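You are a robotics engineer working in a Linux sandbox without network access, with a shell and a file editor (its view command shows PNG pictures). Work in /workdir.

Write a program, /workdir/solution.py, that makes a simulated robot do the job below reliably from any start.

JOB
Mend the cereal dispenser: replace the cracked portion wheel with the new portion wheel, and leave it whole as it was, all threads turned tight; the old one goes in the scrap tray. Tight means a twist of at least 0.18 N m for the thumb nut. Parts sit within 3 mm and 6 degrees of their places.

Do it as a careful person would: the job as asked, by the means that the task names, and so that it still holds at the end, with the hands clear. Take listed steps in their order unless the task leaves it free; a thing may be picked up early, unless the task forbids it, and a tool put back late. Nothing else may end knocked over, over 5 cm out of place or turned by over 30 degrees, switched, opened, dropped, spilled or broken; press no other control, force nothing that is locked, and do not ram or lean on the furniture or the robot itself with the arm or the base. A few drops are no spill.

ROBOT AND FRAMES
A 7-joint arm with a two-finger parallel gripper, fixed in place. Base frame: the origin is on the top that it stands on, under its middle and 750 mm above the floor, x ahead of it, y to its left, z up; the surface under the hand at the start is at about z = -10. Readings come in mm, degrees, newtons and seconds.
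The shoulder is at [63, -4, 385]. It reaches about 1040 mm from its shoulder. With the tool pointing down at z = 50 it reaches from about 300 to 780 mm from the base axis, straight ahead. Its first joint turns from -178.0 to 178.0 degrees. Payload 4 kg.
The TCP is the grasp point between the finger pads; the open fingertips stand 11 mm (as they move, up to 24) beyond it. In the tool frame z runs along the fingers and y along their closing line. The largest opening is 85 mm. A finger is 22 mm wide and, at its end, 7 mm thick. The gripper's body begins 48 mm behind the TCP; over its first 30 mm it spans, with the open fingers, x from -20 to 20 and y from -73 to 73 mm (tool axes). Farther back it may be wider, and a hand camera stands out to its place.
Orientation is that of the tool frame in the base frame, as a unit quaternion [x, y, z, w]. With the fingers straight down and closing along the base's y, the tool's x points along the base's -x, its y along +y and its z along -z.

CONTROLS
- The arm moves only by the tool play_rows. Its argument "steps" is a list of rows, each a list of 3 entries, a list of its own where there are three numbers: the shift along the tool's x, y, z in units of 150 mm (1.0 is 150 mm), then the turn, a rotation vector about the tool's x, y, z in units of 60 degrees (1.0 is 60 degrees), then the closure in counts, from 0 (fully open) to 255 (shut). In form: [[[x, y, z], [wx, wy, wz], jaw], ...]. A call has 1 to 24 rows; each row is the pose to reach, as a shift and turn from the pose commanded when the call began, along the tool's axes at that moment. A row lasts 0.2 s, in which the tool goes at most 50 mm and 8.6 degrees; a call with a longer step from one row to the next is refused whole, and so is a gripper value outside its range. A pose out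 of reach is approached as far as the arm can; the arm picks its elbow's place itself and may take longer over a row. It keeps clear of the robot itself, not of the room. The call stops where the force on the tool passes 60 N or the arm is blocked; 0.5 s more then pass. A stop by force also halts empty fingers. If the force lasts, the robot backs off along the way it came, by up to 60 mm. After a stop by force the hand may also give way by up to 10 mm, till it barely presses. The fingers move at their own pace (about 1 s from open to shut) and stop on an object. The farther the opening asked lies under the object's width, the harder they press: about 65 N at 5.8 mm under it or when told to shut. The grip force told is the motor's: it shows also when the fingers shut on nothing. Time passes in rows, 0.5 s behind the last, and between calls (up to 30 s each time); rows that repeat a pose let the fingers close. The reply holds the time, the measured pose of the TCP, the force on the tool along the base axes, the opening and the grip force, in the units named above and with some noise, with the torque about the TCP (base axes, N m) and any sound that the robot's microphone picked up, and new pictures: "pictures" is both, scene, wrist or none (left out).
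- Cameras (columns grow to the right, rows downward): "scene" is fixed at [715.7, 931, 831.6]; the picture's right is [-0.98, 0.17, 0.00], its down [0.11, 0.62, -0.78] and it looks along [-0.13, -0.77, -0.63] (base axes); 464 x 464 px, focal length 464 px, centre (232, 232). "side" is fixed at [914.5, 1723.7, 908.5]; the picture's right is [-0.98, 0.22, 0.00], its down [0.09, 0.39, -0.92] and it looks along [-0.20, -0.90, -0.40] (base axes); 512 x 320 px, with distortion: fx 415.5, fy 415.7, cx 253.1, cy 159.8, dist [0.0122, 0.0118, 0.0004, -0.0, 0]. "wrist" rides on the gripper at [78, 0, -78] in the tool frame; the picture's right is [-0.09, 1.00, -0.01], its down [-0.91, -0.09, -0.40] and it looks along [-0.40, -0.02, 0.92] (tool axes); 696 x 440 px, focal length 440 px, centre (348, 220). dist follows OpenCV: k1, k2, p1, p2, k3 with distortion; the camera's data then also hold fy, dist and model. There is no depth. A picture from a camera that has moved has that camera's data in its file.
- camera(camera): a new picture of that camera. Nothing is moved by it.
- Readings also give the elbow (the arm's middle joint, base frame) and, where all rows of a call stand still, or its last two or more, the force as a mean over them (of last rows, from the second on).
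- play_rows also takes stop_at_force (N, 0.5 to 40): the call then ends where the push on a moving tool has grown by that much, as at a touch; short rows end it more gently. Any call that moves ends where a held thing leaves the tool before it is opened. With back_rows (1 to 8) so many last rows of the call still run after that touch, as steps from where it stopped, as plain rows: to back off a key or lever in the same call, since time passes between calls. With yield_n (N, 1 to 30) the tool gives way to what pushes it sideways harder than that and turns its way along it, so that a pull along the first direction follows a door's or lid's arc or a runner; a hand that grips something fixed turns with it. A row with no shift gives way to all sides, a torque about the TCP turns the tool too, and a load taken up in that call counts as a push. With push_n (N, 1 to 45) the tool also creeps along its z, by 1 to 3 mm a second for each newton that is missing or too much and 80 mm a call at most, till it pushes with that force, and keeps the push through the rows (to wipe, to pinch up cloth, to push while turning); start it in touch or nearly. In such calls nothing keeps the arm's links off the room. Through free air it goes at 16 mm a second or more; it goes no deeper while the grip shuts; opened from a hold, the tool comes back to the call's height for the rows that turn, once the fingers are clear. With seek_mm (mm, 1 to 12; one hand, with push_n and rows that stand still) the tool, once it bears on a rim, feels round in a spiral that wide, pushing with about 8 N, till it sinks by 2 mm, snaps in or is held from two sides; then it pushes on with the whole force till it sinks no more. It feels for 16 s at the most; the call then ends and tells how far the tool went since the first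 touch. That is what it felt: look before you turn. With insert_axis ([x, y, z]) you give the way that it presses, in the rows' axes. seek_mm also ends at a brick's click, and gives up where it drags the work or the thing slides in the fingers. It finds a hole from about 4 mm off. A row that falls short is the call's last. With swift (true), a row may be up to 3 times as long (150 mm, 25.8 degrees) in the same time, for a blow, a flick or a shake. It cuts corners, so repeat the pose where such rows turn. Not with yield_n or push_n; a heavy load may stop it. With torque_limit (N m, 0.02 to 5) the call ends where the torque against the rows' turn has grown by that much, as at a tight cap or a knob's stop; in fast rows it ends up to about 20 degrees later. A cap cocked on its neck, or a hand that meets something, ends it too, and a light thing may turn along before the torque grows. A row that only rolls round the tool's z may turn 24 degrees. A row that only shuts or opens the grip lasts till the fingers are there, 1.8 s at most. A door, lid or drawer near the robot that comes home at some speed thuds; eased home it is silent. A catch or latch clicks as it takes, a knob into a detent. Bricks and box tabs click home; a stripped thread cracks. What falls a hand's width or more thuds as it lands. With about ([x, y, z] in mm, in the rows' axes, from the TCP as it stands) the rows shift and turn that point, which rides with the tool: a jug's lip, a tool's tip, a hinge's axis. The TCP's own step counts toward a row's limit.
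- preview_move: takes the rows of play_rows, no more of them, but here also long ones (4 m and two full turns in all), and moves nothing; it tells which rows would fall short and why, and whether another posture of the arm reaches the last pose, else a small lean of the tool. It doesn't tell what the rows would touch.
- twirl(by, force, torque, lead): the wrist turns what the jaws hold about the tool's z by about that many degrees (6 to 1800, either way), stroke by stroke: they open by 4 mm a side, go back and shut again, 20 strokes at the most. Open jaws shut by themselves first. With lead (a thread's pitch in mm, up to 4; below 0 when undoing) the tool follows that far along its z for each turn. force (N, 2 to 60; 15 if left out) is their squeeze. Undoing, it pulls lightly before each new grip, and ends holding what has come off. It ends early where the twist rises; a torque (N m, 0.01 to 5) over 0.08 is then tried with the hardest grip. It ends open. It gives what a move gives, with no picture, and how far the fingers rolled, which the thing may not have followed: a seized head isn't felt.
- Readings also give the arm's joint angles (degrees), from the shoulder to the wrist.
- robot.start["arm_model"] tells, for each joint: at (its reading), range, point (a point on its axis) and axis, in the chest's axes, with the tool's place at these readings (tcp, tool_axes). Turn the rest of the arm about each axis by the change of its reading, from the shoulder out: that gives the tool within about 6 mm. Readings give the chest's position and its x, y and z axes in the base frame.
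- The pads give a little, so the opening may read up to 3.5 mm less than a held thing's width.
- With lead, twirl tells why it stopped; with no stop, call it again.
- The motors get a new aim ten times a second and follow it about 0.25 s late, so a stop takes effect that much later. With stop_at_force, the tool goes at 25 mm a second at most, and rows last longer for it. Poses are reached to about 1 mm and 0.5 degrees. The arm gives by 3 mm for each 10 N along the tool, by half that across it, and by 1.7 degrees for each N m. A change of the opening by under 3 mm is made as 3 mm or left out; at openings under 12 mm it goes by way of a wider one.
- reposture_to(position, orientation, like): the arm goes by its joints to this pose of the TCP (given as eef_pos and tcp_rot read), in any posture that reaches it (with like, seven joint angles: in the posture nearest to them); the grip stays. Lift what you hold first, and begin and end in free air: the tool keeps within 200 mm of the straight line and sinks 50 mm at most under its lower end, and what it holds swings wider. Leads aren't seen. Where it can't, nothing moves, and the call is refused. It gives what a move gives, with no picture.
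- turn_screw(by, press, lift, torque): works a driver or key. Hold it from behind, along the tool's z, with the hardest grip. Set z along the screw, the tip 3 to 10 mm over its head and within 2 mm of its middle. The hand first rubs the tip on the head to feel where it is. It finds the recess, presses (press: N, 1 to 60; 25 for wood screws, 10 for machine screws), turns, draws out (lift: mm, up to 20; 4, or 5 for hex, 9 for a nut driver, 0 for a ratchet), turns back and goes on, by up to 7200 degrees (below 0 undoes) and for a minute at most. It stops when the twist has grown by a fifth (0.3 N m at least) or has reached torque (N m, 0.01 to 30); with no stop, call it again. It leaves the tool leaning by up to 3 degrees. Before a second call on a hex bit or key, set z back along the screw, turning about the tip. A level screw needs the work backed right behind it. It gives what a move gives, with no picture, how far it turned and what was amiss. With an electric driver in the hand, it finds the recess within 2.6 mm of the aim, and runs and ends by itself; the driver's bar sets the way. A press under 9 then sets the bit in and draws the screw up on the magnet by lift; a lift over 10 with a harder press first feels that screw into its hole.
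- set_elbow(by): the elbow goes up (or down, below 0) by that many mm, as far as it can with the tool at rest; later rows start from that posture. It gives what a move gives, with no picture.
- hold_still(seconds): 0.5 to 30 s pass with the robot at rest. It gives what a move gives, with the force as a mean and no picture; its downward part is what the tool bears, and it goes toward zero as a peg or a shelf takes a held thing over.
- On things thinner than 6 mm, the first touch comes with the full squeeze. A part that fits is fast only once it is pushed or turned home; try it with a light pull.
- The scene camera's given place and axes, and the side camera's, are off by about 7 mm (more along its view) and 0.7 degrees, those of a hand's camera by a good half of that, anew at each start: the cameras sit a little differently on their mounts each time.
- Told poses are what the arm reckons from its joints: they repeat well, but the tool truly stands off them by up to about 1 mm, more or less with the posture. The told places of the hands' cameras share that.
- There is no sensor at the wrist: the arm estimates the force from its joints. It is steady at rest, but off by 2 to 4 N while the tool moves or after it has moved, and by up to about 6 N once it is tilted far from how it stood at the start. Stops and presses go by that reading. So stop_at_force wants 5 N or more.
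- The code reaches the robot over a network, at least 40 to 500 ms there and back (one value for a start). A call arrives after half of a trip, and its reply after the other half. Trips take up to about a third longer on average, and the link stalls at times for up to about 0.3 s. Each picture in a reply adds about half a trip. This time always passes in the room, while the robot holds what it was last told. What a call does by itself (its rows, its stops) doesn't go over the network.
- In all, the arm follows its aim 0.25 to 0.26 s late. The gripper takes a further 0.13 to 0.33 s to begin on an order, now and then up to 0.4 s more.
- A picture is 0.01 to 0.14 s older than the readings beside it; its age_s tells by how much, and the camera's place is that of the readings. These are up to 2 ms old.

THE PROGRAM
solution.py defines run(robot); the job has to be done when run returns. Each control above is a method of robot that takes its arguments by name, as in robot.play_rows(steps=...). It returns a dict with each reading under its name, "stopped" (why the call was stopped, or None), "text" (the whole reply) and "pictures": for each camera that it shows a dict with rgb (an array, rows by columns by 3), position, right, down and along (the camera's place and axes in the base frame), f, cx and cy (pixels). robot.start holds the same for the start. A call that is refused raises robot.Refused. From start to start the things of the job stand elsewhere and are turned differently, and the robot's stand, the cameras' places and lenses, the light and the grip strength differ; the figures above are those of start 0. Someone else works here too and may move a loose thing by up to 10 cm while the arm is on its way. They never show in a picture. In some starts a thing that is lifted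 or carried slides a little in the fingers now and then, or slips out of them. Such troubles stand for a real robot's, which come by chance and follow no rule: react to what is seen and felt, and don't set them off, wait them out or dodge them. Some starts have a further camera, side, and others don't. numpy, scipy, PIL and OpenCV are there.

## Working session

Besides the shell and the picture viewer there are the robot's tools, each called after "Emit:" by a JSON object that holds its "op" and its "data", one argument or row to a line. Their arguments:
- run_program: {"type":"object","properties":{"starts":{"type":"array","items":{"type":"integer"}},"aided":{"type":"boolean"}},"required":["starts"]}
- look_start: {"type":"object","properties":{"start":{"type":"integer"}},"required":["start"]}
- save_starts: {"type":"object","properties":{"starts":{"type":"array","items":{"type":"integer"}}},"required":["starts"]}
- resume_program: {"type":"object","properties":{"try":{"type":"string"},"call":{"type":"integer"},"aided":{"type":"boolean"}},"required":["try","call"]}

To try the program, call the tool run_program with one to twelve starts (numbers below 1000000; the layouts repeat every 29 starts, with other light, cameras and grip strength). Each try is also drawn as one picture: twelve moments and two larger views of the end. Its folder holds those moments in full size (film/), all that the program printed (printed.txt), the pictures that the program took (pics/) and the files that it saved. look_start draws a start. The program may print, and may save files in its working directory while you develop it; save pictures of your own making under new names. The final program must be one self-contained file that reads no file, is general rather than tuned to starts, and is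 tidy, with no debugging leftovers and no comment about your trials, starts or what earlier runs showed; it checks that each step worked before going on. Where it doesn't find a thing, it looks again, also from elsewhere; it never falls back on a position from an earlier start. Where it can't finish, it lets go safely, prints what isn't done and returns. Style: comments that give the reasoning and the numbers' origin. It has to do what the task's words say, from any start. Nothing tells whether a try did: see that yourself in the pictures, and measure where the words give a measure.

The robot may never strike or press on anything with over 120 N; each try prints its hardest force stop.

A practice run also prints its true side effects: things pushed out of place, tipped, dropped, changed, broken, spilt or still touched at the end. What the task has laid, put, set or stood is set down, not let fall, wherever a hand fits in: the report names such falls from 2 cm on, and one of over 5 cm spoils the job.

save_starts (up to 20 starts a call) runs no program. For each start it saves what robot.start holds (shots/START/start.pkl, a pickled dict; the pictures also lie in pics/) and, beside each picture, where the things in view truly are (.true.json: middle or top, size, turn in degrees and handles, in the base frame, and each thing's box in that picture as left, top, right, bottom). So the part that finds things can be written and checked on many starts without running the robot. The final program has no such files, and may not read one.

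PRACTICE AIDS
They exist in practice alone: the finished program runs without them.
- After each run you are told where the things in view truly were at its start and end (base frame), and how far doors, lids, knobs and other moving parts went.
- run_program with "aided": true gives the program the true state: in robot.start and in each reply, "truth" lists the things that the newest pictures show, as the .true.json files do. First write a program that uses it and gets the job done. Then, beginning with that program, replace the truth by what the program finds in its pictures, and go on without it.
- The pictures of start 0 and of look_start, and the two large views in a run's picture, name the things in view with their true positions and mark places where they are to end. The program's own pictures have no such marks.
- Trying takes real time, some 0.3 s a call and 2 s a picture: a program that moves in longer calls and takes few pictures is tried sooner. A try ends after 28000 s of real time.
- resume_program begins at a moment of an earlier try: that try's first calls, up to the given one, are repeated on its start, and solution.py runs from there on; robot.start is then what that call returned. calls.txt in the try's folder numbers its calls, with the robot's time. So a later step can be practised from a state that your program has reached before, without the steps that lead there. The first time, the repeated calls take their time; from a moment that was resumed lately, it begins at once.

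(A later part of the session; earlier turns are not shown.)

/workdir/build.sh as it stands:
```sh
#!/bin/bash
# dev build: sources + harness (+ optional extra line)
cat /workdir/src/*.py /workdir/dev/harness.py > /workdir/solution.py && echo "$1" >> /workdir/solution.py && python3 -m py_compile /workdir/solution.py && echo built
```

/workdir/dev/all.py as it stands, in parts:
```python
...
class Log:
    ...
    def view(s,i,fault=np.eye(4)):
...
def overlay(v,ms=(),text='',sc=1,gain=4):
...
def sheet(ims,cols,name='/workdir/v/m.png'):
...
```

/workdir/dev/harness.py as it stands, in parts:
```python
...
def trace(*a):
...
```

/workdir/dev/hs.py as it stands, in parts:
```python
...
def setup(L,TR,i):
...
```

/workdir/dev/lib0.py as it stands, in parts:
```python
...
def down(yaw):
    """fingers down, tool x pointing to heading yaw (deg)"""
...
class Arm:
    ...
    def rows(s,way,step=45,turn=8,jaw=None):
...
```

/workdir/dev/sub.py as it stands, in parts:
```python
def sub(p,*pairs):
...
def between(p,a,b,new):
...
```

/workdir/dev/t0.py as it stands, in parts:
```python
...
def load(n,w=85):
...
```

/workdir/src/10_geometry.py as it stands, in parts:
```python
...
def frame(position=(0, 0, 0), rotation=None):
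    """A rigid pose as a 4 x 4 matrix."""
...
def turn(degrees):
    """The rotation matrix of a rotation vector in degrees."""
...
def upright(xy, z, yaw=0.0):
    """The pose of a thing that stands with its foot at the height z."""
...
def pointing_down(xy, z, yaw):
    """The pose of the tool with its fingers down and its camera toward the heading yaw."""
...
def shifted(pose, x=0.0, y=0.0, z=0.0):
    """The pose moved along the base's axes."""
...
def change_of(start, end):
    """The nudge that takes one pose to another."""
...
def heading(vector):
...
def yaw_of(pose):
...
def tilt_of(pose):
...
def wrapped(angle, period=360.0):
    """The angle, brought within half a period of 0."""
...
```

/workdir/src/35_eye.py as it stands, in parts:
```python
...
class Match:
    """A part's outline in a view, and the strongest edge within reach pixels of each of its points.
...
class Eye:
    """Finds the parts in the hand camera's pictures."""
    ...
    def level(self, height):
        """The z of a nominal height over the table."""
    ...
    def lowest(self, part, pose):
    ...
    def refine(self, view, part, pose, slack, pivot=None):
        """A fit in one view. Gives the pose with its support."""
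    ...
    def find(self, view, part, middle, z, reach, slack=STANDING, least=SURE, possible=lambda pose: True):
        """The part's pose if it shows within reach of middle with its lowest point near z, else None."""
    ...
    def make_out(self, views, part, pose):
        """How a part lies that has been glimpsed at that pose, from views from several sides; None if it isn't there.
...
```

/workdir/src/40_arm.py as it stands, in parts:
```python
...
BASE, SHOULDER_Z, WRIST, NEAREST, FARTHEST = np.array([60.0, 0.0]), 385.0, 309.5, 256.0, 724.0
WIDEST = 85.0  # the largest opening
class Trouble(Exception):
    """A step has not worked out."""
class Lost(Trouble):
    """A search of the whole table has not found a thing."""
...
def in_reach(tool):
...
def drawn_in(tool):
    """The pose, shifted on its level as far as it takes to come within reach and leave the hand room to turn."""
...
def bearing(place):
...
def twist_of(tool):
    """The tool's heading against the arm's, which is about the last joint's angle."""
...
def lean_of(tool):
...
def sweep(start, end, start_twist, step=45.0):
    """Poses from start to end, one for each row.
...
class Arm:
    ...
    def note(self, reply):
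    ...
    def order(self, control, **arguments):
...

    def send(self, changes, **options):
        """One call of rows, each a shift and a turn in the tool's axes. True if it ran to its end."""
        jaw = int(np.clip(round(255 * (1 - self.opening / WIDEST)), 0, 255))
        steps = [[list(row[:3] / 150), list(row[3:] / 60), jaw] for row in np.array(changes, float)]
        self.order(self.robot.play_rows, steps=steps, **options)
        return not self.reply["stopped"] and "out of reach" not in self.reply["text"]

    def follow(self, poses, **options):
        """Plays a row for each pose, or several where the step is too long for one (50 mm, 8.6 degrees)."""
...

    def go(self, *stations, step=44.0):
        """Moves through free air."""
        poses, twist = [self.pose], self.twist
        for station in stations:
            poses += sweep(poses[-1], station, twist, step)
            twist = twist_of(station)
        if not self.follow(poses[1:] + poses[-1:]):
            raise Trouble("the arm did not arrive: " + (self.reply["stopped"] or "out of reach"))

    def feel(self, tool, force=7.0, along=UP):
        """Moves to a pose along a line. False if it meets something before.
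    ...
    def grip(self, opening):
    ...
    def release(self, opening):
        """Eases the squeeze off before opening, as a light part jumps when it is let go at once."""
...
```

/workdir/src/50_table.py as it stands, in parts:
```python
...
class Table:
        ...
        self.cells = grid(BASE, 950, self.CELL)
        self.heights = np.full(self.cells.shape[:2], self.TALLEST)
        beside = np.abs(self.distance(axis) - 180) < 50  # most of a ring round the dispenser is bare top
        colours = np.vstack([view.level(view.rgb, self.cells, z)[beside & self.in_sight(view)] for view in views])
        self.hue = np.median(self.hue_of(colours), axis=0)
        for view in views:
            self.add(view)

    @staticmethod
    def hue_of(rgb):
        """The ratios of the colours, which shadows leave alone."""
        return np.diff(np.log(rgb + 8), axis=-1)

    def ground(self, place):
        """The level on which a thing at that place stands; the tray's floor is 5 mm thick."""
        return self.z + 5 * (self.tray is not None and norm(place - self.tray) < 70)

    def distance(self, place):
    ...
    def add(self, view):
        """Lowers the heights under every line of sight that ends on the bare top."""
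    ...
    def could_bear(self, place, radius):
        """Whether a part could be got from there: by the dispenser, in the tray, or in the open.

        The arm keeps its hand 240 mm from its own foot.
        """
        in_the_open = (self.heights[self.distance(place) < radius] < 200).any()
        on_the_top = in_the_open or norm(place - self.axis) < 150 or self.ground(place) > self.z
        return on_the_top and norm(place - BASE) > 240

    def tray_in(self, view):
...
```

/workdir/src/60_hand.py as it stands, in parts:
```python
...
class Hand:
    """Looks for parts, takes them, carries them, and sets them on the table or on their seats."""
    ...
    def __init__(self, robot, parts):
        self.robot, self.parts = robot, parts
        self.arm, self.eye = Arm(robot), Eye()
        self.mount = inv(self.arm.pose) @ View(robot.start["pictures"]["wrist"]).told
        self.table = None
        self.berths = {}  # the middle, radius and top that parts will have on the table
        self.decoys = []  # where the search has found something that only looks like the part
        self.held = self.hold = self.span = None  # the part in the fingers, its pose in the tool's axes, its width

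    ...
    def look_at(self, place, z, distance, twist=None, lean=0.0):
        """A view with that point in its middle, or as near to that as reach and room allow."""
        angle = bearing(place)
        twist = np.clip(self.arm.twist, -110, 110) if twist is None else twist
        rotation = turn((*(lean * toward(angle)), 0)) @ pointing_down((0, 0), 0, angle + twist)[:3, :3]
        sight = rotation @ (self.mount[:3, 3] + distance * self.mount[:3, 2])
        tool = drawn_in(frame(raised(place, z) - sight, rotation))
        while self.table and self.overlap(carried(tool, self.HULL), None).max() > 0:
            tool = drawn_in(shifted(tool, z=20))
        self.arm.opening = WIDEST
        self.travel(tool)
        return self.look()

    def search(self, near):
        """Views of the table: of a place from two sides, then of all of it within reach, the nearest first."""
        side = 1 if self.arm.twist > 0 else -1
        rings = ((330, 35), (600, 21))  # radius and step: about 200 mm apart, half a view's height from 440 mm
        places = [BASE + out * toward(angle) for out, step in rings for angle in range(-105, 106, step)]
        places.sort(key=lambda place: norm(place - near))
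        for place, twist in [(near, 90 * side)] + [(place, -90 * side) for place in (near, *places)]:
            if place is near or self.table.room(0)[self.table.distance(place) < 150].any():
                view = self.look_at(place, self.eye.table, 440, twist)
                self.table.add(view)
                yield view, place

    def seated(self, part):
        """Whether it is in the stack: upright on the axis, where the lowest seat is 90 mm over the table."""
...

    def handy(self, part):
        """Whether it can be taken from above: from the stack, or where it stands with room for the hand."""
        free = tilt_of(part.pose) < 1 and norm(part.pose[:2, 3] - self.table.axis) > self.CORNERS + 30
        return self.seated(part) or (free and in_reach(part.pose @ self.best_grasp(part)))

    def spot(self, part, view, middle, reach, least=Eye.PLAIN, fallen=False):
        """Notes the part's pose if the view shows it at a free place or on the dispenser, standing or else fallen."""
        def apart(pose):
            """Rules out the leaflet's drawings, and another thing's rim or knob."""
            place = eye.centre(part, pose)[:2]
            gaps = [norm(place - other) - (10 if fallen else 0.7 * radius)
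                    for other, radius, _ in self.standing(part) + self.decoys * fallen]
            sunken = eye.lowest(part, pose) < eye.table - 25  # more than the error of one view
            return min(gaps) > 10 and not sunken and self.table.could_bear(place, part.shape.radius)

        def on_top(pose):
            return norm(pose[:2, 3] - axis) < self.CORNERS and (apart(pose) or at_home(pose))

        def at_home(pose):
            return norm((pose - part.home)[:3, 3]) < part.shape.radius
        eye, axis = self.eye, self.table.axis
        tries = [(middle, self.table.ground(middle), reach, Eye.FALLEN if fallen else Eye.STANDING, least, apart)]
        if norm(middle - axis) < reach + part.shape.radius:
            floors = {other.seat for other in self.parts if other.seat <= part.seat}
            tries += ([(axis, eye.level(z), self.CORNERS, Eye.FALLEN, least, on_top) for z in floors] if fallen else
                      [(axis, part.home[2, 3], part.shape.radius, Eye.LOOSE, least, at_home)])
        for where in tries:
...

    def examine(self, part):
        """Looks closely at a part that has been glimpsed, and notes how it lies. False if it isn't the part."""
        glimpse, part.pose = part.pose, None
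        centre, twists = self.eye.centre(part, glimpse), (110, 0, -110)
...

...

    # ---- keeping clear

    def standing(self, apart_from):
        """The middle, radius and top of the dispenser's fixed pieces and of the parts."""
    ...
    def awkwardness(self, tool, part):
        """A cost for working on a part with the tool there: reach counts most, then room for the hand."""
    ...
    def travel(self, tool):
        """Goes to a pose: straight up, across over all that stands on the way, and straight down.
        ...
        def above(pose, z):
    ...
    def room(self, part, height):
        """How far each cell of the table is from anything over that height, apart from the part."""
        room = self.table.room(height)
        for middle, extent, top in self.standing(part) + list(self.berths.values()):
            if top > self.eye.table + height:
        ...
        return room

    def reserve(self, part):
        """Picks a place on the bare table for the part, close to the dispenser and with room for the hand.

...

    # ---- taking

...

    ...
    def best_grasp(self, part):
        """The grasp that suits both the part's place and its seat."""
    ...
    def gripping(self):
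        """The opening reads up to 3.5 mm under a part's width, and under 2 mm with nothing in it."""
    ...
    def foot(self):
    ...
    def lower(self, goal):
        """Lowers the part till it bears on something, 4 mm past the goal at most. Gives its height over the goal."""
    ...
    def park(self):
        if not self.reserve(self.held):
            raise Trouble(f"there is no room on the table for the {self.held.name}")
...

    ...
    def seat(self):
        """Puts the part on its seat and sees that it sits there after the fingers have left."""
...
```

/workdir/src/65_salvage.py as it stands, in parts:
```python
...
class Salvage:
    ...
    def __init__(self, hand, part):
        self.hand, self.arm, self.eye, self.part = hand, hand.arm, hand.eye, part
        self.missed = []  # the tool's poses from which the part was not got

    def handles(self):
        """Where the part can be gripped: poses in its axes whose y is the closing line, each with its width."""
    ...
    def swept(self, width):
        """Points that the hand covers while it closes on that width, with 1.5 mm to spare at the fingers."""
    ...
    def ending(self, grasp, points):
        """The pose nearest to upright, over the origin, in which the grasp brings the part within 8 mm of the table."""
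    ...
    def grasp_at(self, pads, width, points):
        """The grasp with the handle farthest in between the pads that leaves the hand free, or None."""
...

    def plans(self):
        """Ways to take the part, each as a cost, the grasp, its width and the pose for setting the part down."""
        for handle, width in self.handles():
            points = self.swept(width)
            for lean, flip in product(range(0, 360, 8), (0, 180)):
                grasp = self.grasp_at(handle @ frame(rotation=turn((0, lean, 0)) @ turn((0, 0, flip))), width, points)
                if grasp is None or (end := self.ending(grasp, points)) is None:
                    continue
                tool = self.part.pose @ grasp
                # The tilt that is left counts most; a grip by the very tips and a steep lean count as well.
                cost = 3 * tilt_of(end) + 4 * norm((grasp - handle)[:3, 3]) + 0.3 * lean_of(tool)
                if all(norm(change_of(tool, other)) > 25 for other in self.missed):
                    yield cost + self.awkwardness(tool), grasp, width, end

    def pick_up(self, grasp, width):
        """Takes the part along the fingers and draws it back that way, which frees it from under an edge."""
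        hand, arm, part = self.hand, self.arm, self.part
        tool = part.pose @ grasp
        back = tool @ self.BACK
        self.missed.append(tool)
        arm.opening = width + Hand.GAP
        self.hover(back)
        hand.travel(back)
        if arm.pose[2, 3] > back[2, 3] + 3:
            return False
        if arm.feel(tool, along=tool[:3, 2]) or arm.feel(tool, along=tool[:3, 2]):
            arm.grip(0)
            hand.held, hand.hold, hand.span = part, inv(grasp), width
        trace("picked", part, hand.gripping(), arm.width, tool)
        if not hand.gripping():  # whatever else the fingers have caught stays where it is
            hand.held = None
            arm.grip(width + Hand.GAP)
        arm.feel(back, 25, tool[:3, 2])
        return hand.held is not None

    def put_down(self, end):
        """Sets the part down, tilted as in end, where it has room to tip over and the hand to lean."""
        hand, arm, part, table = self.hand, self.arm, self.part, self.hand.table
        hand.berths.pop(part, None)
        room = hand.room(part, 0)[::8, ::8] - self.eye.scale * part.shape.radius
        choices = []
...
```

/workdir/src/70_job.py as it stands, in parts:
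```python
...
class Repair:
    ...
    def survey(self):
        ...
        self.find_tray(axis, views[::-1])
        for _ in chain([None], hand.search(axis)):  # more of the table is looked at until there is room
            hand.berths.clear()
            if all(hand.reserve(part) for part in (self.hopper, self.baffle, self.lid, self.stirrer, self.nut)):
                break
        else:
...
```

```bash
cd /workdir; cp final_v1.py solution.py; python3 dev/tl.py 044_start16 100 175 -t | grep -i "stirr"| cut -c1-150;  python3 dev/tl.py 044_start2 182 194 | cut -c1-130; python3 dev/tl.py 044_start2 344 348 | cut -c1-130; python3 dev/tl.py 044_start22 176 348 -t | grep "make_out\|trouble" | cut -c1-150; grep -l preview runs/*/calls.txt | head -3; python3 - <<'EOF'
import pickle
s=pickle.load(open('/workdir/shots/0/start.pkl','rb')); print(s['arm_model'])
EOF
```

```text
    116 hover stirrer 0
    119 gripped stirrer (230.7 418.2 142.8 y51.8 t0.0)
    123 down stirrer (79.7 305.2 -0.8 y-60.2 t0.3) -0.313
    168 hover stirrer None
044_start2 [ 1.03 -7.28]
182 PIC 222_ 
    182 make_out stirrer 142 (624.8 133.3 17.7 y-171.5 t179.7)
    182 found stirrer (624.8 133.3 17.7 y-171.5 t179.7)
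    182 plan stirrer 387 (-12.7 22.1 -7.9 y-60.0 t32.0) 4.12 (4.1 -7.1 50.9 y24.3 t80.0)
183 t460 11 623.0 126.9 380.2 tw-124 w 26.5 g0 F0 -0 -1 Tz -0.01 
184 t464 12 622.4 127.0 76.1 tw-124 w 26.5 g0 F0 -2 -0 Tz 0.01 
185 t467 14 stop_a=7.0 634.0 157.9 25.8 tw-127 w 26.5 g0 F2 -3 -2 Tz 0.3 
186 t469 1 633.9 157.5 25.9 tw-127 w 4.0 g82 F2 -3 -1 Tz 0.32  cereal stirr 631 125 foot -3 y-52 t180
    186 picked stirrer True 4 (634.2 156.9 25.8 y-111.6 t147.7)
187 t473 14 stop_a=25 622.6 126.8 77.0 tw-124 w 4.0 g82 F2 -2 -2 Tz 0.19  baffle plate 603 93 foot -7 y-140 t0 cereal stirr 619 95
188 t476 12 622.7 127.6 380.2 tw-125 w 4.0 g82 F0 -0 -1 Tz -0.07  cereal stirr 618 91 foot 344 y-48 t147
189 t482 21 296.1 343.6 378.1 tw-20 w 4.0 g81 F1 -0 0 Tz -0.06  cereal stirr 321 372 foot 342 y99 t148
190 t486 14 116.1 319.9 379.0 tw40 w 4.0 g82 F3 -1 0 Tz 0.02  cereal stirr 90 347 foot 343 y-176 t147
191 t490 17 117.5 320.6 268.7 tw40 w 4.0 g81 F0 -2 -2 Tz -0.35  cereal stirr 97 338 foot 242 y-157 t102
    191 trouble the arm did not arrive: out of reach
192 t492 21 stop_a=7.0 118.2 321.3 261.2 tw40 w 4.0 g81 F1 -2 -1 Tz -0.29  cereal stirr 98 339 foot 234 y-158 t103
193 t493 1 118.2 321.1 261.1 tw40 w 4.0 g30 F1 -2 -2 Tz -0.29  cereal stirr 98 338 foot 234 y-158 t103
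194 t495 1 118.1 321.1 261.0 tw40 w 6.8 g0 F1 -2 -1 Tz -0.29  cereal stirr 64 369 foot -7 y-114 t0
044_start2 [ 1.03 -7.28]
344 t948 8 331.7 102.7 380.5 tw-62 w 4.0 g81 F1 -0 -0 Tz 0.01  cracked port 339 97 foot 249 y-114 t124
345 t950 1 331.5 103.0 399.8 tw-62 w 4.0 g82 F-1 -1 -2 Tz 0.0  cracked port 338 97 foot 268 y-113 t124
346 t952 4 415.6 135.0 430.1 tw-62 w 4.0 g81 F-0 -0 0 Tz -0.07  cracked port 423 129 foot 298 y-113 t124
347 t956 21 386.6 -306.6 397.5 tw53 w 4.0 g82 F-0 -0 1 Tz -0.1  cracked port 396 -305 foot 265 y-62 t124
    347 trouble the arm did not arrive: out of reach
348 t961 21 stop_a=7.0 387.0 -306.5 303.7 tw53 w 4.0 g82 F0 -1 0 Tz 0.06  cracked port 396 -305 foot 172 y-62 t124
    187 make_out stirrer 0 None
    193 make_out stirrer 0 None
    205 make_out stirrer 0 None
    211 make_out stirrer 0 None
    222 make_out stirrer 0 None
    229 make_out stirrer 0 None
    241 make_out stirrer 0 None
    255 make_out stirrer 0 None
    265 make_out stirrer 0 None
    281 make_out stirrer 0 None
    287 make_out stirrer 0 None
    297 make_out stirrer 0 None
    308 make_out stirrer 0 None
    317 make_out stirrer 0 None
    317 trouble the stirrer is nowhere to be seen
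    333 make_out stirrer 0 None
    339 make_out stirrer 0 None
{'at': [35.06, 24.37, -8.78, 77.43, 3.64, 78.43, 136.23], 'range': [[-175.0, 175.0], [-126.0, 126.0], [-175.0, 175.0], [2.0, 145.0], [-175.0, 175.0], [-117.0, 117.0], [-175.0, 175.0]], 'point': [[60.0, 0.0, -128.3], [63.1, -4.4, 0.0], [137.8, 40.3, 191.7], [204.5, 94.8, 383.7], [347.6, 240.8, 342.5], [422.4, 312.8, 321.3], [422.3, 313.1, 153.9]], 'axis': [[0.0, 0.0, 1.0], [-0.5745, 0.8185, 0.0], [-0.3378, -0.2371, -0.9109], [-0.6815, 0.7291, 0.063], [-0.7072, -0.6783, 0.1997], [-0.6921, 0.7218, 0.0008], [-0.0001, -0.0011, 1.0]], 'slides': [False, False, False, False, False, False, False], 'tcp': [422.3, 313.2, 11.8], 'tool_axes': [[-1.0, -0.0004, -0.0001], [-0.0004, 1.0, 0.0011], [0.0001, 0.0011, -1.0]]}
```

View /workdir/runs/044_start16/film.png

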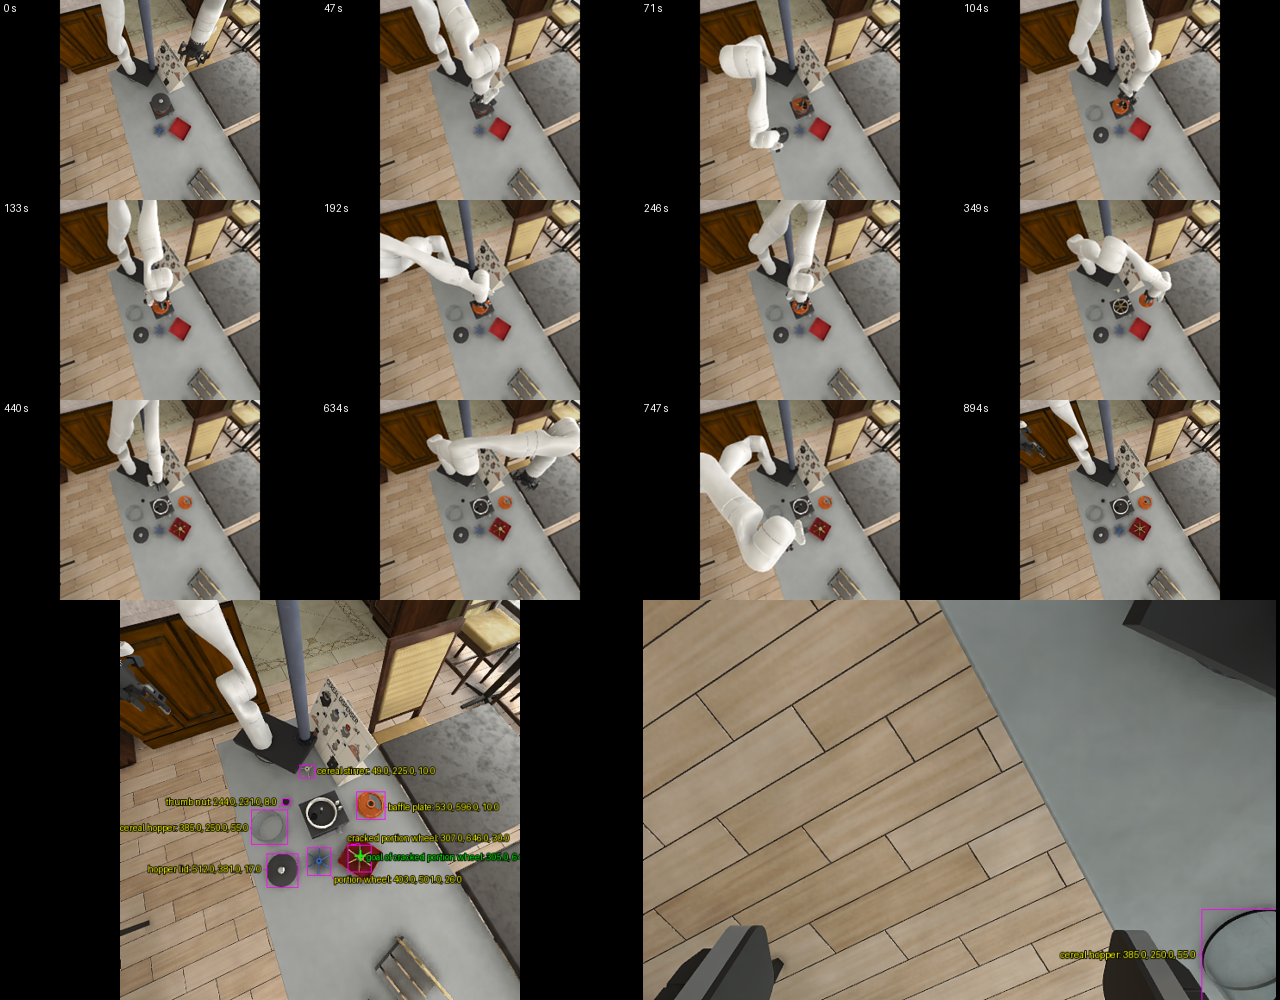

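```bash
cd /workdir && ./build.sh '
def _run(robot):
    arm = Arm(robot); arm.unfold(); first = True
    for b in (-90, -45, 0, 30, 60, 75, 90, 105):
        out = []
        for tw in (0, 90, -90):
            arm.go(pointing_down(BASE + 470 * toward(b), 400, b + tw))
            for lean, z in ((0, 15), (20, 15), (45, 15), (0, 300)):
                lo, hi = 120, 376
                while hi - lo > 10:
                    r = (lo + hi) / 2
                    t = frame((*(BASE + r * toward(b)), z), turn((*(lean * toward(b + 90)), 0)) @ pointing_down((0, 0), 0, b + tw)[:3, :3])
                    rows = [change_of(arm.pose, p) for p in (shifted(t, *(100 * toward(b)), 100), t)]
                    rep = robot._r.preview_move(steps=[[list(c[:3] / 150), list(c[3:] / 60), 0] for c in rows])
                    bad = "short" in rep["text"]
                    if first: print(r, t[:3, 2], {k: v for k, v in rep.items() if k != "truth"})
                    lo, hi = (r, hi) if bad else (lo, r)
                first = False; out.append(int(hi))
        print(b, out)
'
```

```text
built
```

Emit:
{"op": "run_program", "data": {
  "starts": [16],
  "aided": true
}}

```text
start 16: the program ran to its end; ended at 327 s after 494 calls; force stops 0; side effects: none; picture: runs/045_start16/film.png
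truly, at the start (base frame, mm): portion wheel middle [403.0, 501.0, 26.0], turned 26.0 degrees; baffle plate middle [224.0, 423.0, 127.0], turned 52.0 degrees; cereal stirrer middle [238.0, 426.0, 153.0], turned 52.0 degrees; cereal hopper middle [231.0, 418.0, 176.0], turned 52.0 degrees; hopper lid middle [231.0, 418.0, 241.0], turned 52.0 degrees; thumb nut middle [231.0, 418.0, 172.0], turned 52.0 degrees; cracked portion wheel middle [231.0, 418.0, 117.0], turned 52.0 degrees; scrap top [305.0, 648.0, 4.0], turned 85.0 degrees; leaflet middle [-137.0, 298.0, 127.0], turned 56.0 degrees
truly, at the end (base frame, mm): portion wheel middle [403.0, 501.0, 26.0], turned 26.0 degrees; baffle plate middle [224.0, 423.0, 127.0], turned 52.0 degrees; cereal stirrer middle [238.0, 426.0, 153.0], turned 52.0 degrees; cereal hopper middle [231.0, 418.0, 176.0], turned 52.0 degrees; hopper lid middle [231.0, 418.0, 241.0], turned 52.0 degrees; thumb nut middle [231.0, 418.0, 172.0], turned 52.0 degrees; cracked portion wheel middle [231.0, 418.0, 117.0], turned 52.0 degrees; scrap top [305.0, 648.0, 4.0], turned 85.0 degrees; leaflet middle [-137.0, 298.0, 127.0], turned 56.0 degrees
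is in reach': '', 'pictures': {}}
184.0 [-0. -0. -1.] {'stopped': None, 'text': 'would fall short: row 2 (row 2: joint 4 at its end (1 is at the shoulder); short by 92.0 mm and 0.0 degrees; no clear posture reaches the last pose from here; it does with the tool turned by [11.0, 11.0, 0.0] degrees about the base axes)', 'would fall short': 'row 2 (row 2: joint 4 at its end (1 is at the shoulder); short by 92.0 mm and 0.0 degrees; no clear posture reaches the last pose from here; it does with the tool turned by [11.0, 11.0, 0.0] degrees about the base axes)', 'pictures': {}}
216.0 [-0. -0. -1.] {'stopped': None, 'text': 'would fall short: row 2 (row 2: joint 4 at its end (1 is at the shoulder); short by 22.0 mm and 0.0 degrees; no clear posture reaches the last pose from here; it does with the tool turned by [0.0, -15.0, 0.0] degrees about the base axes)', 'would fall short': 'row 2 (row 2: joint 4 at its end (1 is at the shoulder); short by 22.0 mm and 0.0 degrees; no clear posture reaches the last pose from here; it does with the tool turned by [0.0, -15.0, 0.0] degrees about the base axes)', 'pictures': {}}
232.0 [-0. -0. -1.] {'stopped': None, 'text': 'every row is in reach', 'every row is in reach': '', 'pictures': {}}
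224.0 [-0. -0. -1.] {'stopped': None, 'text': 'would fall short: row 2 (row 2: joint 4 at its end (1 is at the shoulder); short by 9.0 mm and 0.0 degrees; no clear posture reaches the last pose from here; it does with the tool turned by [0.0, -15.0, 0.0] degrees about the base axes)', 'would fall short': 'row 2 (row 2: joint 4 at its end (1 is at the shoulder); short by 9.0 mm and 0.0 degrees; no clear posture reaches the last pose from here; it does with the tool turned by [0.0, -15.0, 0.0] degrees about the base axes)', 'pictures': {}}
-90 [232, 136, 128, 128, 232, 192, 168, 128, 232, 192, 160, 128]
-45 [232, 128, 128, 128, 232, 160, 128, 128, 232, 160, 128, 128]
0 [232, 128, 128, 128, 232, 128, 128, 128, 232, 128, 128, 128]
30 [232, 128, 128, 128, 232, 136, 128, 128, 232, 136, 128, 128]
60 [232, 208, 184, 128, 232, 208, 176, 128, 232, 200, 168, 128]
75 [280, 224, 192, 128, 296, 280, 256, 128, 304, 280, 256, 128]
90 [272, 216, 192, 128, 296, 280, 248, 208, 296, 272, 248, 128]
   [34] t=326 STOP stopped in row 15: the arm was blocked (arm near the robot's body); the commanded pose is 
CRASH <run_path>.Trouble: the arm did not arrive: stopped in row 15: the arm was blocked (arm near the robot's body); the comm
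real 255 s, cpu 2, calls 34
```

```bash
cd /workdir && cat > dev/t_22.py <<'EOF'
exec(open('/workdir/dev/hs.py').read())
L=Log('044_start22'); TR=pickle.load(open(L.d+'/trace.pkl','rb'))
ids=[i for i in L.idx if 176<i<=225]; h=setup(L,TR,200); p=h.parts[3]; ims=[]
for i in ids[:16]:
    v=L.view(i,h.eye.fault); pose,s=h.eye.refine(v,p,p.pose,Eye.LOOSE); ims.append(overlay(v,[(p,pose,h.eye.scale)],'%d %.2f'%(i,s),.5,1))
sheet(ims,4)
EOF
python3 dev/t_22.py
```

```text
(no output)
```

View /workdir/v/m.png

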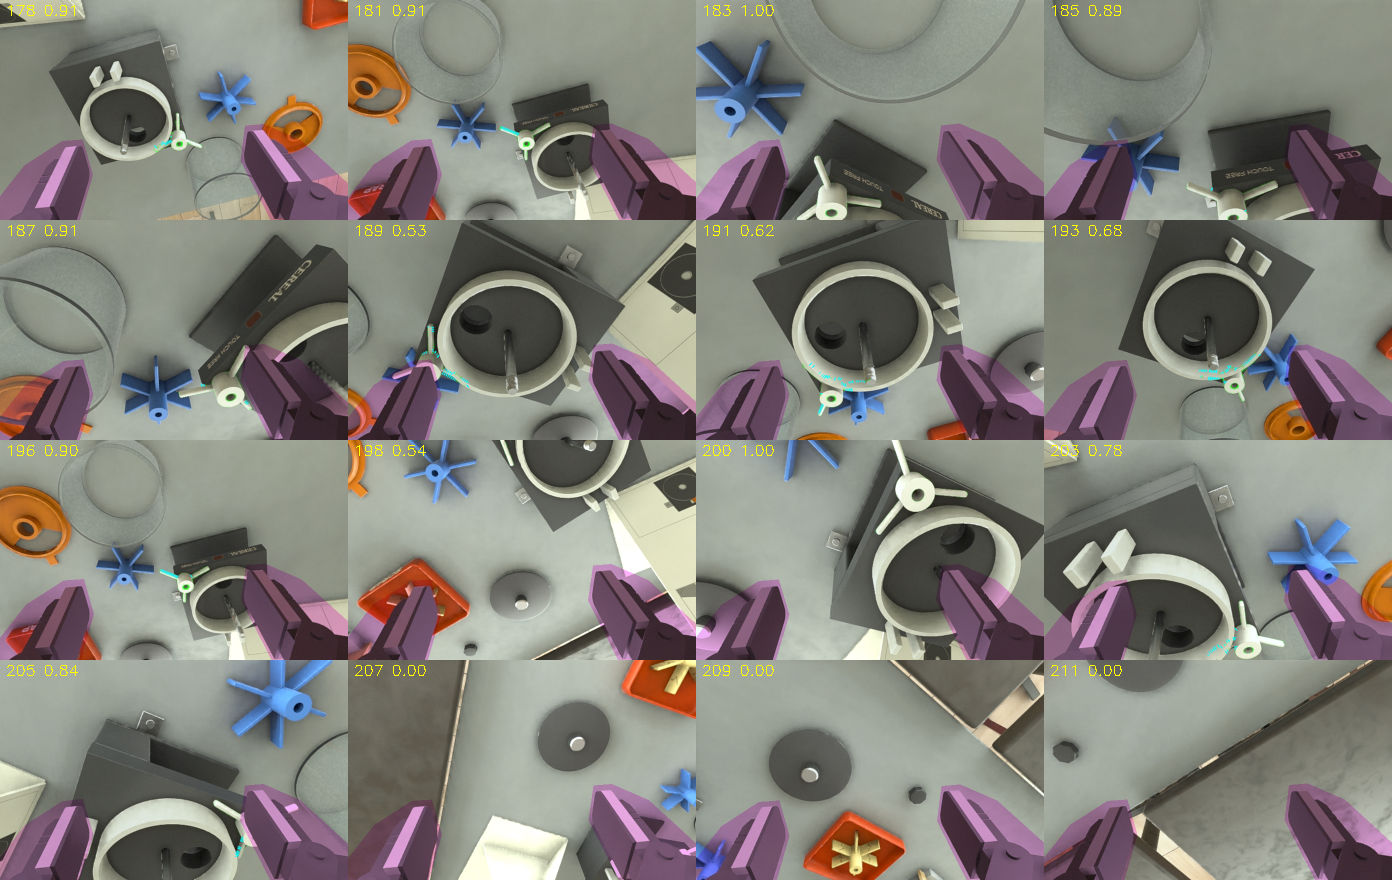

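```bash
cd /workdir && python3 - <<'EOF'
import sys; sys.path.insert(0,'/workdir/dev')
from sub import *
S='/workdir/src/65_salvage.py'; E='/workdir/src/35_eye.py'; H='/workdir/src/60_hand.py'; J='/workdir/src/70_job.py'; A='/workdir/src/40_arm.py'; T='/workdir/src/50_table.py'
between(H,'    def handy(self, part):','    @staticmethod\n    def note','''    def handy(self, part):
        """Whether it can be taken from above: from the stack, or where it stands clear of dispenser and robot."""
        place = part.pose[:2, 3]
        free = tilt_of(part.pose) < 1 and norm(place - self.table.axis) > self.CORNERS + 30 and norm(place - BASE) > 290
        return self.seated(part) or (free and in_reach(part.pose @ self.best_grasp(part)))

    def vacant(self, part, share, pose):
        """Rules out the leaflet's drawings, and places within that share of another thing's radius."""
        place = self.eye.centre(part, pose)[:2]
        gap = min(norm(place - other) - share * radius for other, radius, _ in self.standing(part))
        sunken = self.eye.lowest(part, pose) < self.eye.table - 25  # more than the error of one view
        return gap > 10 and not sunken and self.table.could_bear(place, part.shape.radius)

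    def spot(self, part, view, middle, reach, least=Eye.PLAIN):
        """Notes the part's pose if the view shows it standing at a free place or on its seat."""
        def at_home(pose):
            return norm((pose - part.home)[:3, 3]) < part.shape.radius
        axis, ground = self.table.axis, self.table.ground(middle)
        pose = self.eye.find(view, part, middle, ground, reach, Eye.STANDING, least, partial(self.vacant, part, 0.7))
        if pose is None and norm(middle - axis) < reach + part.shape.radius:
            pose = self.eye.find(view, part, axis, part.home[2, 3], part.shape.radius, Eye.LOOSE, least, at_home)
        if pose is not None:
            self.note(part, pose)
        return pose is not None

''')
between(H,'    def examine(self, part):','    # ---- keeping clear','''    def glimpses(self, part, views, decoys):
        """Poses in which some views of the search may show the part, the likeliest first.

        Mostly it stands. Else it has fallen over, on the table or on one of the dispenser's levels.
        """
        def possible(pose):
            centre = eye.centre(part, pose)
            return self.vacant(part, 0.2, pose) and all(norm(centre - decoy) > 25 for decoy in decoys)
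        eye, axis, found = self.eye, self.table.axis, []
        yield from (part.pose for view, middle in views if self.spot(part, view, middle, 260))
        for view, middle in views:
            areas = [(middle, self.table.ground(middle), 260)]
            if norm(middle - axis) < 260:
                seats = {other.seat for other in self.parts if other.seat <= part.seat}
                areas += [(axis, eye.level(seat), self.CORNERS) for seat in seats]
            poses = (eye.find(view, part, *area, Eye.FALLEN, Eye.SURE, possible) for area in areas)
            found += [(Match(view, part, pose, eye.scale, 6).support, pose) for pose in poses if pose is not None]
        found.sort(key=lambda glimpse: -glimpse[0])
        yield from islice((pose for _, pose in found if possible(pose)), 3)

    def examine(self, part, glimpse):
        """Looks closely at what has been glimpsed, and notes how the part lies. False if it isn't the part."""
        part.pose = None
        centre, twists = self.eye.centre(part, glimpse), (110, 0, -110)
        place, z = centre[:2], centre[2]
        if 65 < norm(place - self.table.axis) < self.CORNERS + 50:  # the cup or the base hides it from one side
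            away = heading(place - self.table.axis) - bearing(place)
            twists = sorted(range(-135, 136, 45), key=lambda twist: abs(wrapped(twist - away)))[:3]
        views = [self.look_at(place, z, 230, twist) for twist in sorted(twists, reverse=bool(self.arm.twist > 0))]
        for view in views:
            self.table.add(view)
        pose = part.pose = self.eye.make_out(views, part, glimpse)
        if pose is not None and tilt_of(pose) < 6 and pose[2, 3] < self.table.ground(pose[:2, 3]) + 5:
            part.pose = upright(pose[:2, 3], self.table.ground(pose[:2, 3]), yaw_of(pose))
        return pose is not None

    def locate(self, part, near):
        """Searches, two views at a time, till the part is found."""
        views, decoys = self.search(near), []
        while pair := list(islice(views, 2)):
            for glimpse in self.glimpses(part, pair, decoys):
                if self.examine(part, glimpse):
                    return
                decoys.append(self.eye.centre(part, glimpse))
        part.pose = None
        raise Lost(f"the {part.name} is nowhere to be seen")

''')
sub(H,('''        self.decoys = []  # where the search has found something that only looks like the part
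''',''),
('''        self.arm.opening = WIDEST
        self.travel(tool)
''','''        self.arm.opening = WIDEST
        with suppress(Trouble):
            self.travel(tool)
'''),
('''((330, 35), (600, 21))''','''((330, 36), (600, 20))'''),('range(-105, 106, step)','range(-90, 91, step)'))
between(H,'    def reserve(self, part):','    # ---- taking','''    def reserve(self, part, leeway=1.0):
        """Picks a place on the bare table for the part, close to the dispenser and with room for the hand.

        It is best well inside the arm's reach, so that the part stays in reach if someone moves it.
        leeway is the share, from 0 to 1, of the bearable shortcomings that will do.
        """
        table, scale = self.table, self.eye.scale
        self.berths.pop(part, None)
        room, headroom = self.room(part, 0), self.room(part, 80)
        radius, out = max(scale * part.shape.radius, 35), np.abs(table.distance(BASE) - 500)
        # The cost is the way from the dispenser, plus what is wanting of 28 mm round the part, of 115 mm for
        # the hand and its camera, and of the easy reach from 385 to 615 mm. Each want has a limit.
        cost = table.distance(table.axis)
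        for want, weight, most in ((radius + 28 - room, 12, 18), (115 - headroom, 5, 45), (out - 115, 4, 90)):
            cost += np.where(want > leeway * most, np.inf, weight * np.maximum(want, 0))
        if np.isinf(cost.min()):
            return False
        self.berths[part] = (table.cells.reshape(-1, 2)[cost.argmin()], radius, self.eye.level(part.shape.height))
        return True

''')
sub(H,('''        """How far each cell of the table is from anything over that height, apart from the part."""
        room = self.table.room(height)
''','''        """How far each cell is from anything over that height but the part; 0 behind the base, by the robot's mast."""
        room = self.table.room(height) * (self.table.cells[..., 0] > BASE[0] - 40)
'''))
sub(J,('''        for _ in chain([None], hand.search(axis)):  # more of the table is looked at until there is room
            hand.berths.clear()
            if all(hand.reserve(part) for part in (self.hopper, self.baffle, self.lid, self.stirrer, self.nut)):
''','''        largest_first = (self.hopper, self.baffle, self.lid, self.stirrer, self.nut)
        # More of the table is looked at until there is room; the longer that takes, the less is asked for.
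        for count, _ in enumerate(chain([None], hand.search(axis)), 3):
            hand.berths.clear()
            if all(hand.reserve(part, min(count / 12, 1)) for part in largest_first):
                trace("berths", count, np.array([b[0] for b in hand.berths.values()]))
'''))
sub(T,('''        """Whether a part could be got from there: by the dispenser, in the tray, or in the open.

        The arm keeps its hand 240 mm from its own foot.
        """
''','''        """Whether a part could lie there: by the dispenser, in the tray or in the open."""
'''),('''        on_the_top = in_the_open or norm(place - self.axis) < 150 or self.ground(place) > self.z
        return on_the_top and norm(place - BASE) > 240
''','''        return in_the_open or norm(place - self.axis) < 150 or self.ground(place) > self.z
'''))
sub(A,('''    def send(self, changes, **options):
        """One call of rows, each a shift and a turn in the tool's axes. True if it ran to its end."""
        jaw = int(np.clip(round(255 * (1 - self.opening / WIDEST)), 0, 255))
        steps = [[list(row[:3] / 150), list(row[3:] / 60), jaw] for row in np.array(changes, float)]
        self.order(self.robot.play_rows, steps=steps, **options)
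''','''    def rows(self, changes):
        jaw = int(np.clip(round(255 * (1 - self.opening / WIDEST)), 0, 255))
        return [[list(row[:3] / 150), list(row[3:] / 60), jaw] for row in np.array(changes, float)]

    def send(self, changes, **options):
        """One call of rows, each a shift and a turn in the tool's axes. True if it ran to its end."""
        self.order(self.robot.play_rows, steps=self.rows(changes), **options)
'''),
('''    def go(self, *stations, step=44.0):
        """Moves through free air."""
        poses, twist = [self.pose], self.twist
        for station in stations:
            poses += sweep(poses[-1], station, twist, step)
            twist = twist_of(station)
        if not self.follow(poses[1:] + poses[-1:]):
''','''    def way(self, stations, step=44.0):
        poses, twist = [self.pose], self.twist
        for station in stations:
            poses += sweep(poses[-1], station, twist, step)
            twist = twist_of(station)
        return poses[1:]

    def can_go(self, *stations):
        poses = self.way(stations)[::-1]
        poses = poses[::len(poses) // 24 + 1][::-1]  # a preview has 24 rows at most, but they may be long
        steps = self.rows([change_of(self.pose, pose) for pose in poses])
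        return "would fall short" not in self.robot.preview_move(steps=steps)

    def go(self, *stations, step=44.0):
        """Moves through free air."""
        poses = self.way(stations, step)
        if not self.follow(poses + poses[-1:]):
'''))
between(S,'    def plans(','','''    def plans(self):
        """Ways to take the part, each as a cost, the tool's pose, the width held and the pose for setting it down."""
        for handle, width in self.handles():
            points = self.swept(width)
            for lean, flip in product(range(0, 360, 8), (0, 180)):
                grasp = self.grasp_at(handle @ frame(rotation=turn((0, lean, 0)) @ turn((0, 0, flip))), width, points)
                if grasp is None or (end := self.ending(grasp, points)) is None:
                    continue
                tool = self.part.pose @ grasp
                # The tilt that is left counts most; a grip by the very tips and a steep lean count as well.
                cost = 3 * tilt_of(end) + 4 * norm((grasp - handle)[:3, 3]) + 0.3 * lean_of(tool)
                if all(norm(change_of(tool, other)) > 25 for other in self.tried):
                    yield cost + self.awkwardness(tool), tool, width, end

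    def berths(self, end):
        """The tool's poses, each after its cost, for setting the part down where it has 70 mm to tip over."""
        hand, table = self.hand, self.hand.table
        hand.berths.pop(self.part, None)
        places = table.cells[::8, ::8]
        room = hand.room(self.part, 0)[::8, ::8] - self.eye.scale * self.part.shape.radius
        for place, spare in zip(places[room > 0], room[room > 0]):
            cost = 3 * max(70 - spare, 0) + 4 * max(abs(norm(place - BASE) - 500) - 80, 0)  # the middle of the reach
            for yaw in range(0, 360, 20):
                tool = upright(place, table.z, yaw) @ end @ inv(hand.hold)
                yield cost + self.awkwardness(tool), tool

    @staticmethod
    def over(tool):
        """The hand upright above that pose and over everything. It travels like that, and leans only on the spot."""
        return drawn_in(pointing_down(tool[:2, 3], 380, yaw_of(tool)))

    def cheapest(self, choices):
        """Of some choices that begin with a cost and the tool's pose, the best that the arm can reach, less its cost."""
        for _, tool, *rest in sorted(choices, key=lambda choice: choice[0])[:150]:
            if self.arm.can_go(self.over(tool), shifted(tool @ self.BACK, z=60), tool):
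                return tool, *rest
        raise Trouble(f"the arm finds no way to stand the {self.part.name} up")

    def pick_up(self, tool, width):
        """Takes the part along the fingers and draws it back that way, which frees it from under an edge."""
        hand, arm, part = self.hand, self.arm, self.part
        back, along = tool @ self.BACK, tool[:3, 2]
        self.tried.append(tool)
        arm.opening = width + Hand.GAP
        hand.travel(self.over(tool))
        hand.travel(back)
        if arm.pose[2, 3] > back[2, 3] + 3:
            return False
        if arm.feel(tool, along=along) or arm.feel(tool, along=along):
            arm.grip(0)
            hand.held, hand.hold, hand.span = part, inv(tool) @ part.pose, width
        trace("picked", part, hand.gripping(), arm.width, tool)
        if not hand.gripping():  # whatever else the fingers have caught stays where it is
            hand.held = None
            arm.grip(width + Hand.GAP)
        arm.feel(back, 25, along)
        return hand.held is not None

    def put_down(self, tool):
        hand, arm = self.hand, self.arm
        hand.travel(self.over(tool))
        hand.travel(shifted(tool, z=60))
        hand.lower(shifted(tool, z=4) @ hand.hold)  # no deeper than planned, as the hand is close to the table too
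        trace("tipped", self.part, arm.pose @ hand.hold, tool)
        hand.held = None
        arm.release(hand.span + Hand.GAP)
        arm.feel(arm.pose @ self.BACK, 25, tool[:3, 2])

    def stand_up(self):
        """Ends with the part where it can be taken from above."""
        hand, arm, part = self.hand, self.arm, self.part
        for _ in range(8):
            hand.locate(part, (arm.pose if part.pose is None else part.pose)[:2, 3])
            trace("found", part, part.pose)
            if hand.handy(part):
                return
            tool, width, end = self.cheapest(self.plans())
            trace("plan", part, tool, width, end)
            picked = self.pick_up(tool, width)
            hand.travel(self.over(arm.pose))
            if picked:
                part.pose = None
                self.put_down(*self.cheapest(self.berths(end)))
                hand.travel(self.over(arm.pose))
        raise Trouble(f"the {part.name} can't be stood up")
''')
sub(S,("self.missed = []  # the tool's poses from which the part was not got","self.tried = []  # the tool's poses that have been used; none is tried twice"))
EOF
./build.sh "$(cat dev/bench.py; echo "BENCH=[('stirrer','disp'),('cracked wheel','tray'),('cracked wheel','disp'),('baffle plate','disp'),('lid','disp'),('thumb nut','disp')]")"; awk 'length > 120 {print FILENAME": "FNR}' src/*.py
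```

```text
built
src/65_salvage.py: 102
```

```bash
cd /workdir && python3 - <<'EOF'
import sys; sys.path.insert(0,'/workdir/dev')
from sub import *
S='/workdir/src/65_salvage.py'; H='/workdir/src/60_hand.py'
sub(S,('''Of some choices that begin with a cost and the tool's pose, the best that the arm can reach, less its cost.''','''The best choice that the arm can reach, without its cost. Each begins with a cost and the tool's pose.'''))
sub(H,('if not self.reserve(self.held):','if not any(self.reserve(self.held, leeway) for leeway in (0.25, 0.5, 1)):'),('def reserve(self, part, leeway=1.0)','def reserve(self, part, leeway)'),
('''            return self.vacant(part, 0.2, pose) and all(''','''            on_top = centre[2] > eye.level(90) and norm(centre[:2] - axis) < self.CORNERS
            return (on_top or self.vacant(part, 0.2, pose)) and all('''))
EOF
./build.sh "$(cat dev/bench.py; echo "BENCH=[('stirrer','disp'),('cracked wheel','tray'),('cracked wheel','disp'),('baffle plate','disp'),('lid','disp'),('thumb nut','disp')]")"; awk 'length > 120 {print FILENAME": "FNR}' src/*.py
```

```text
built
```

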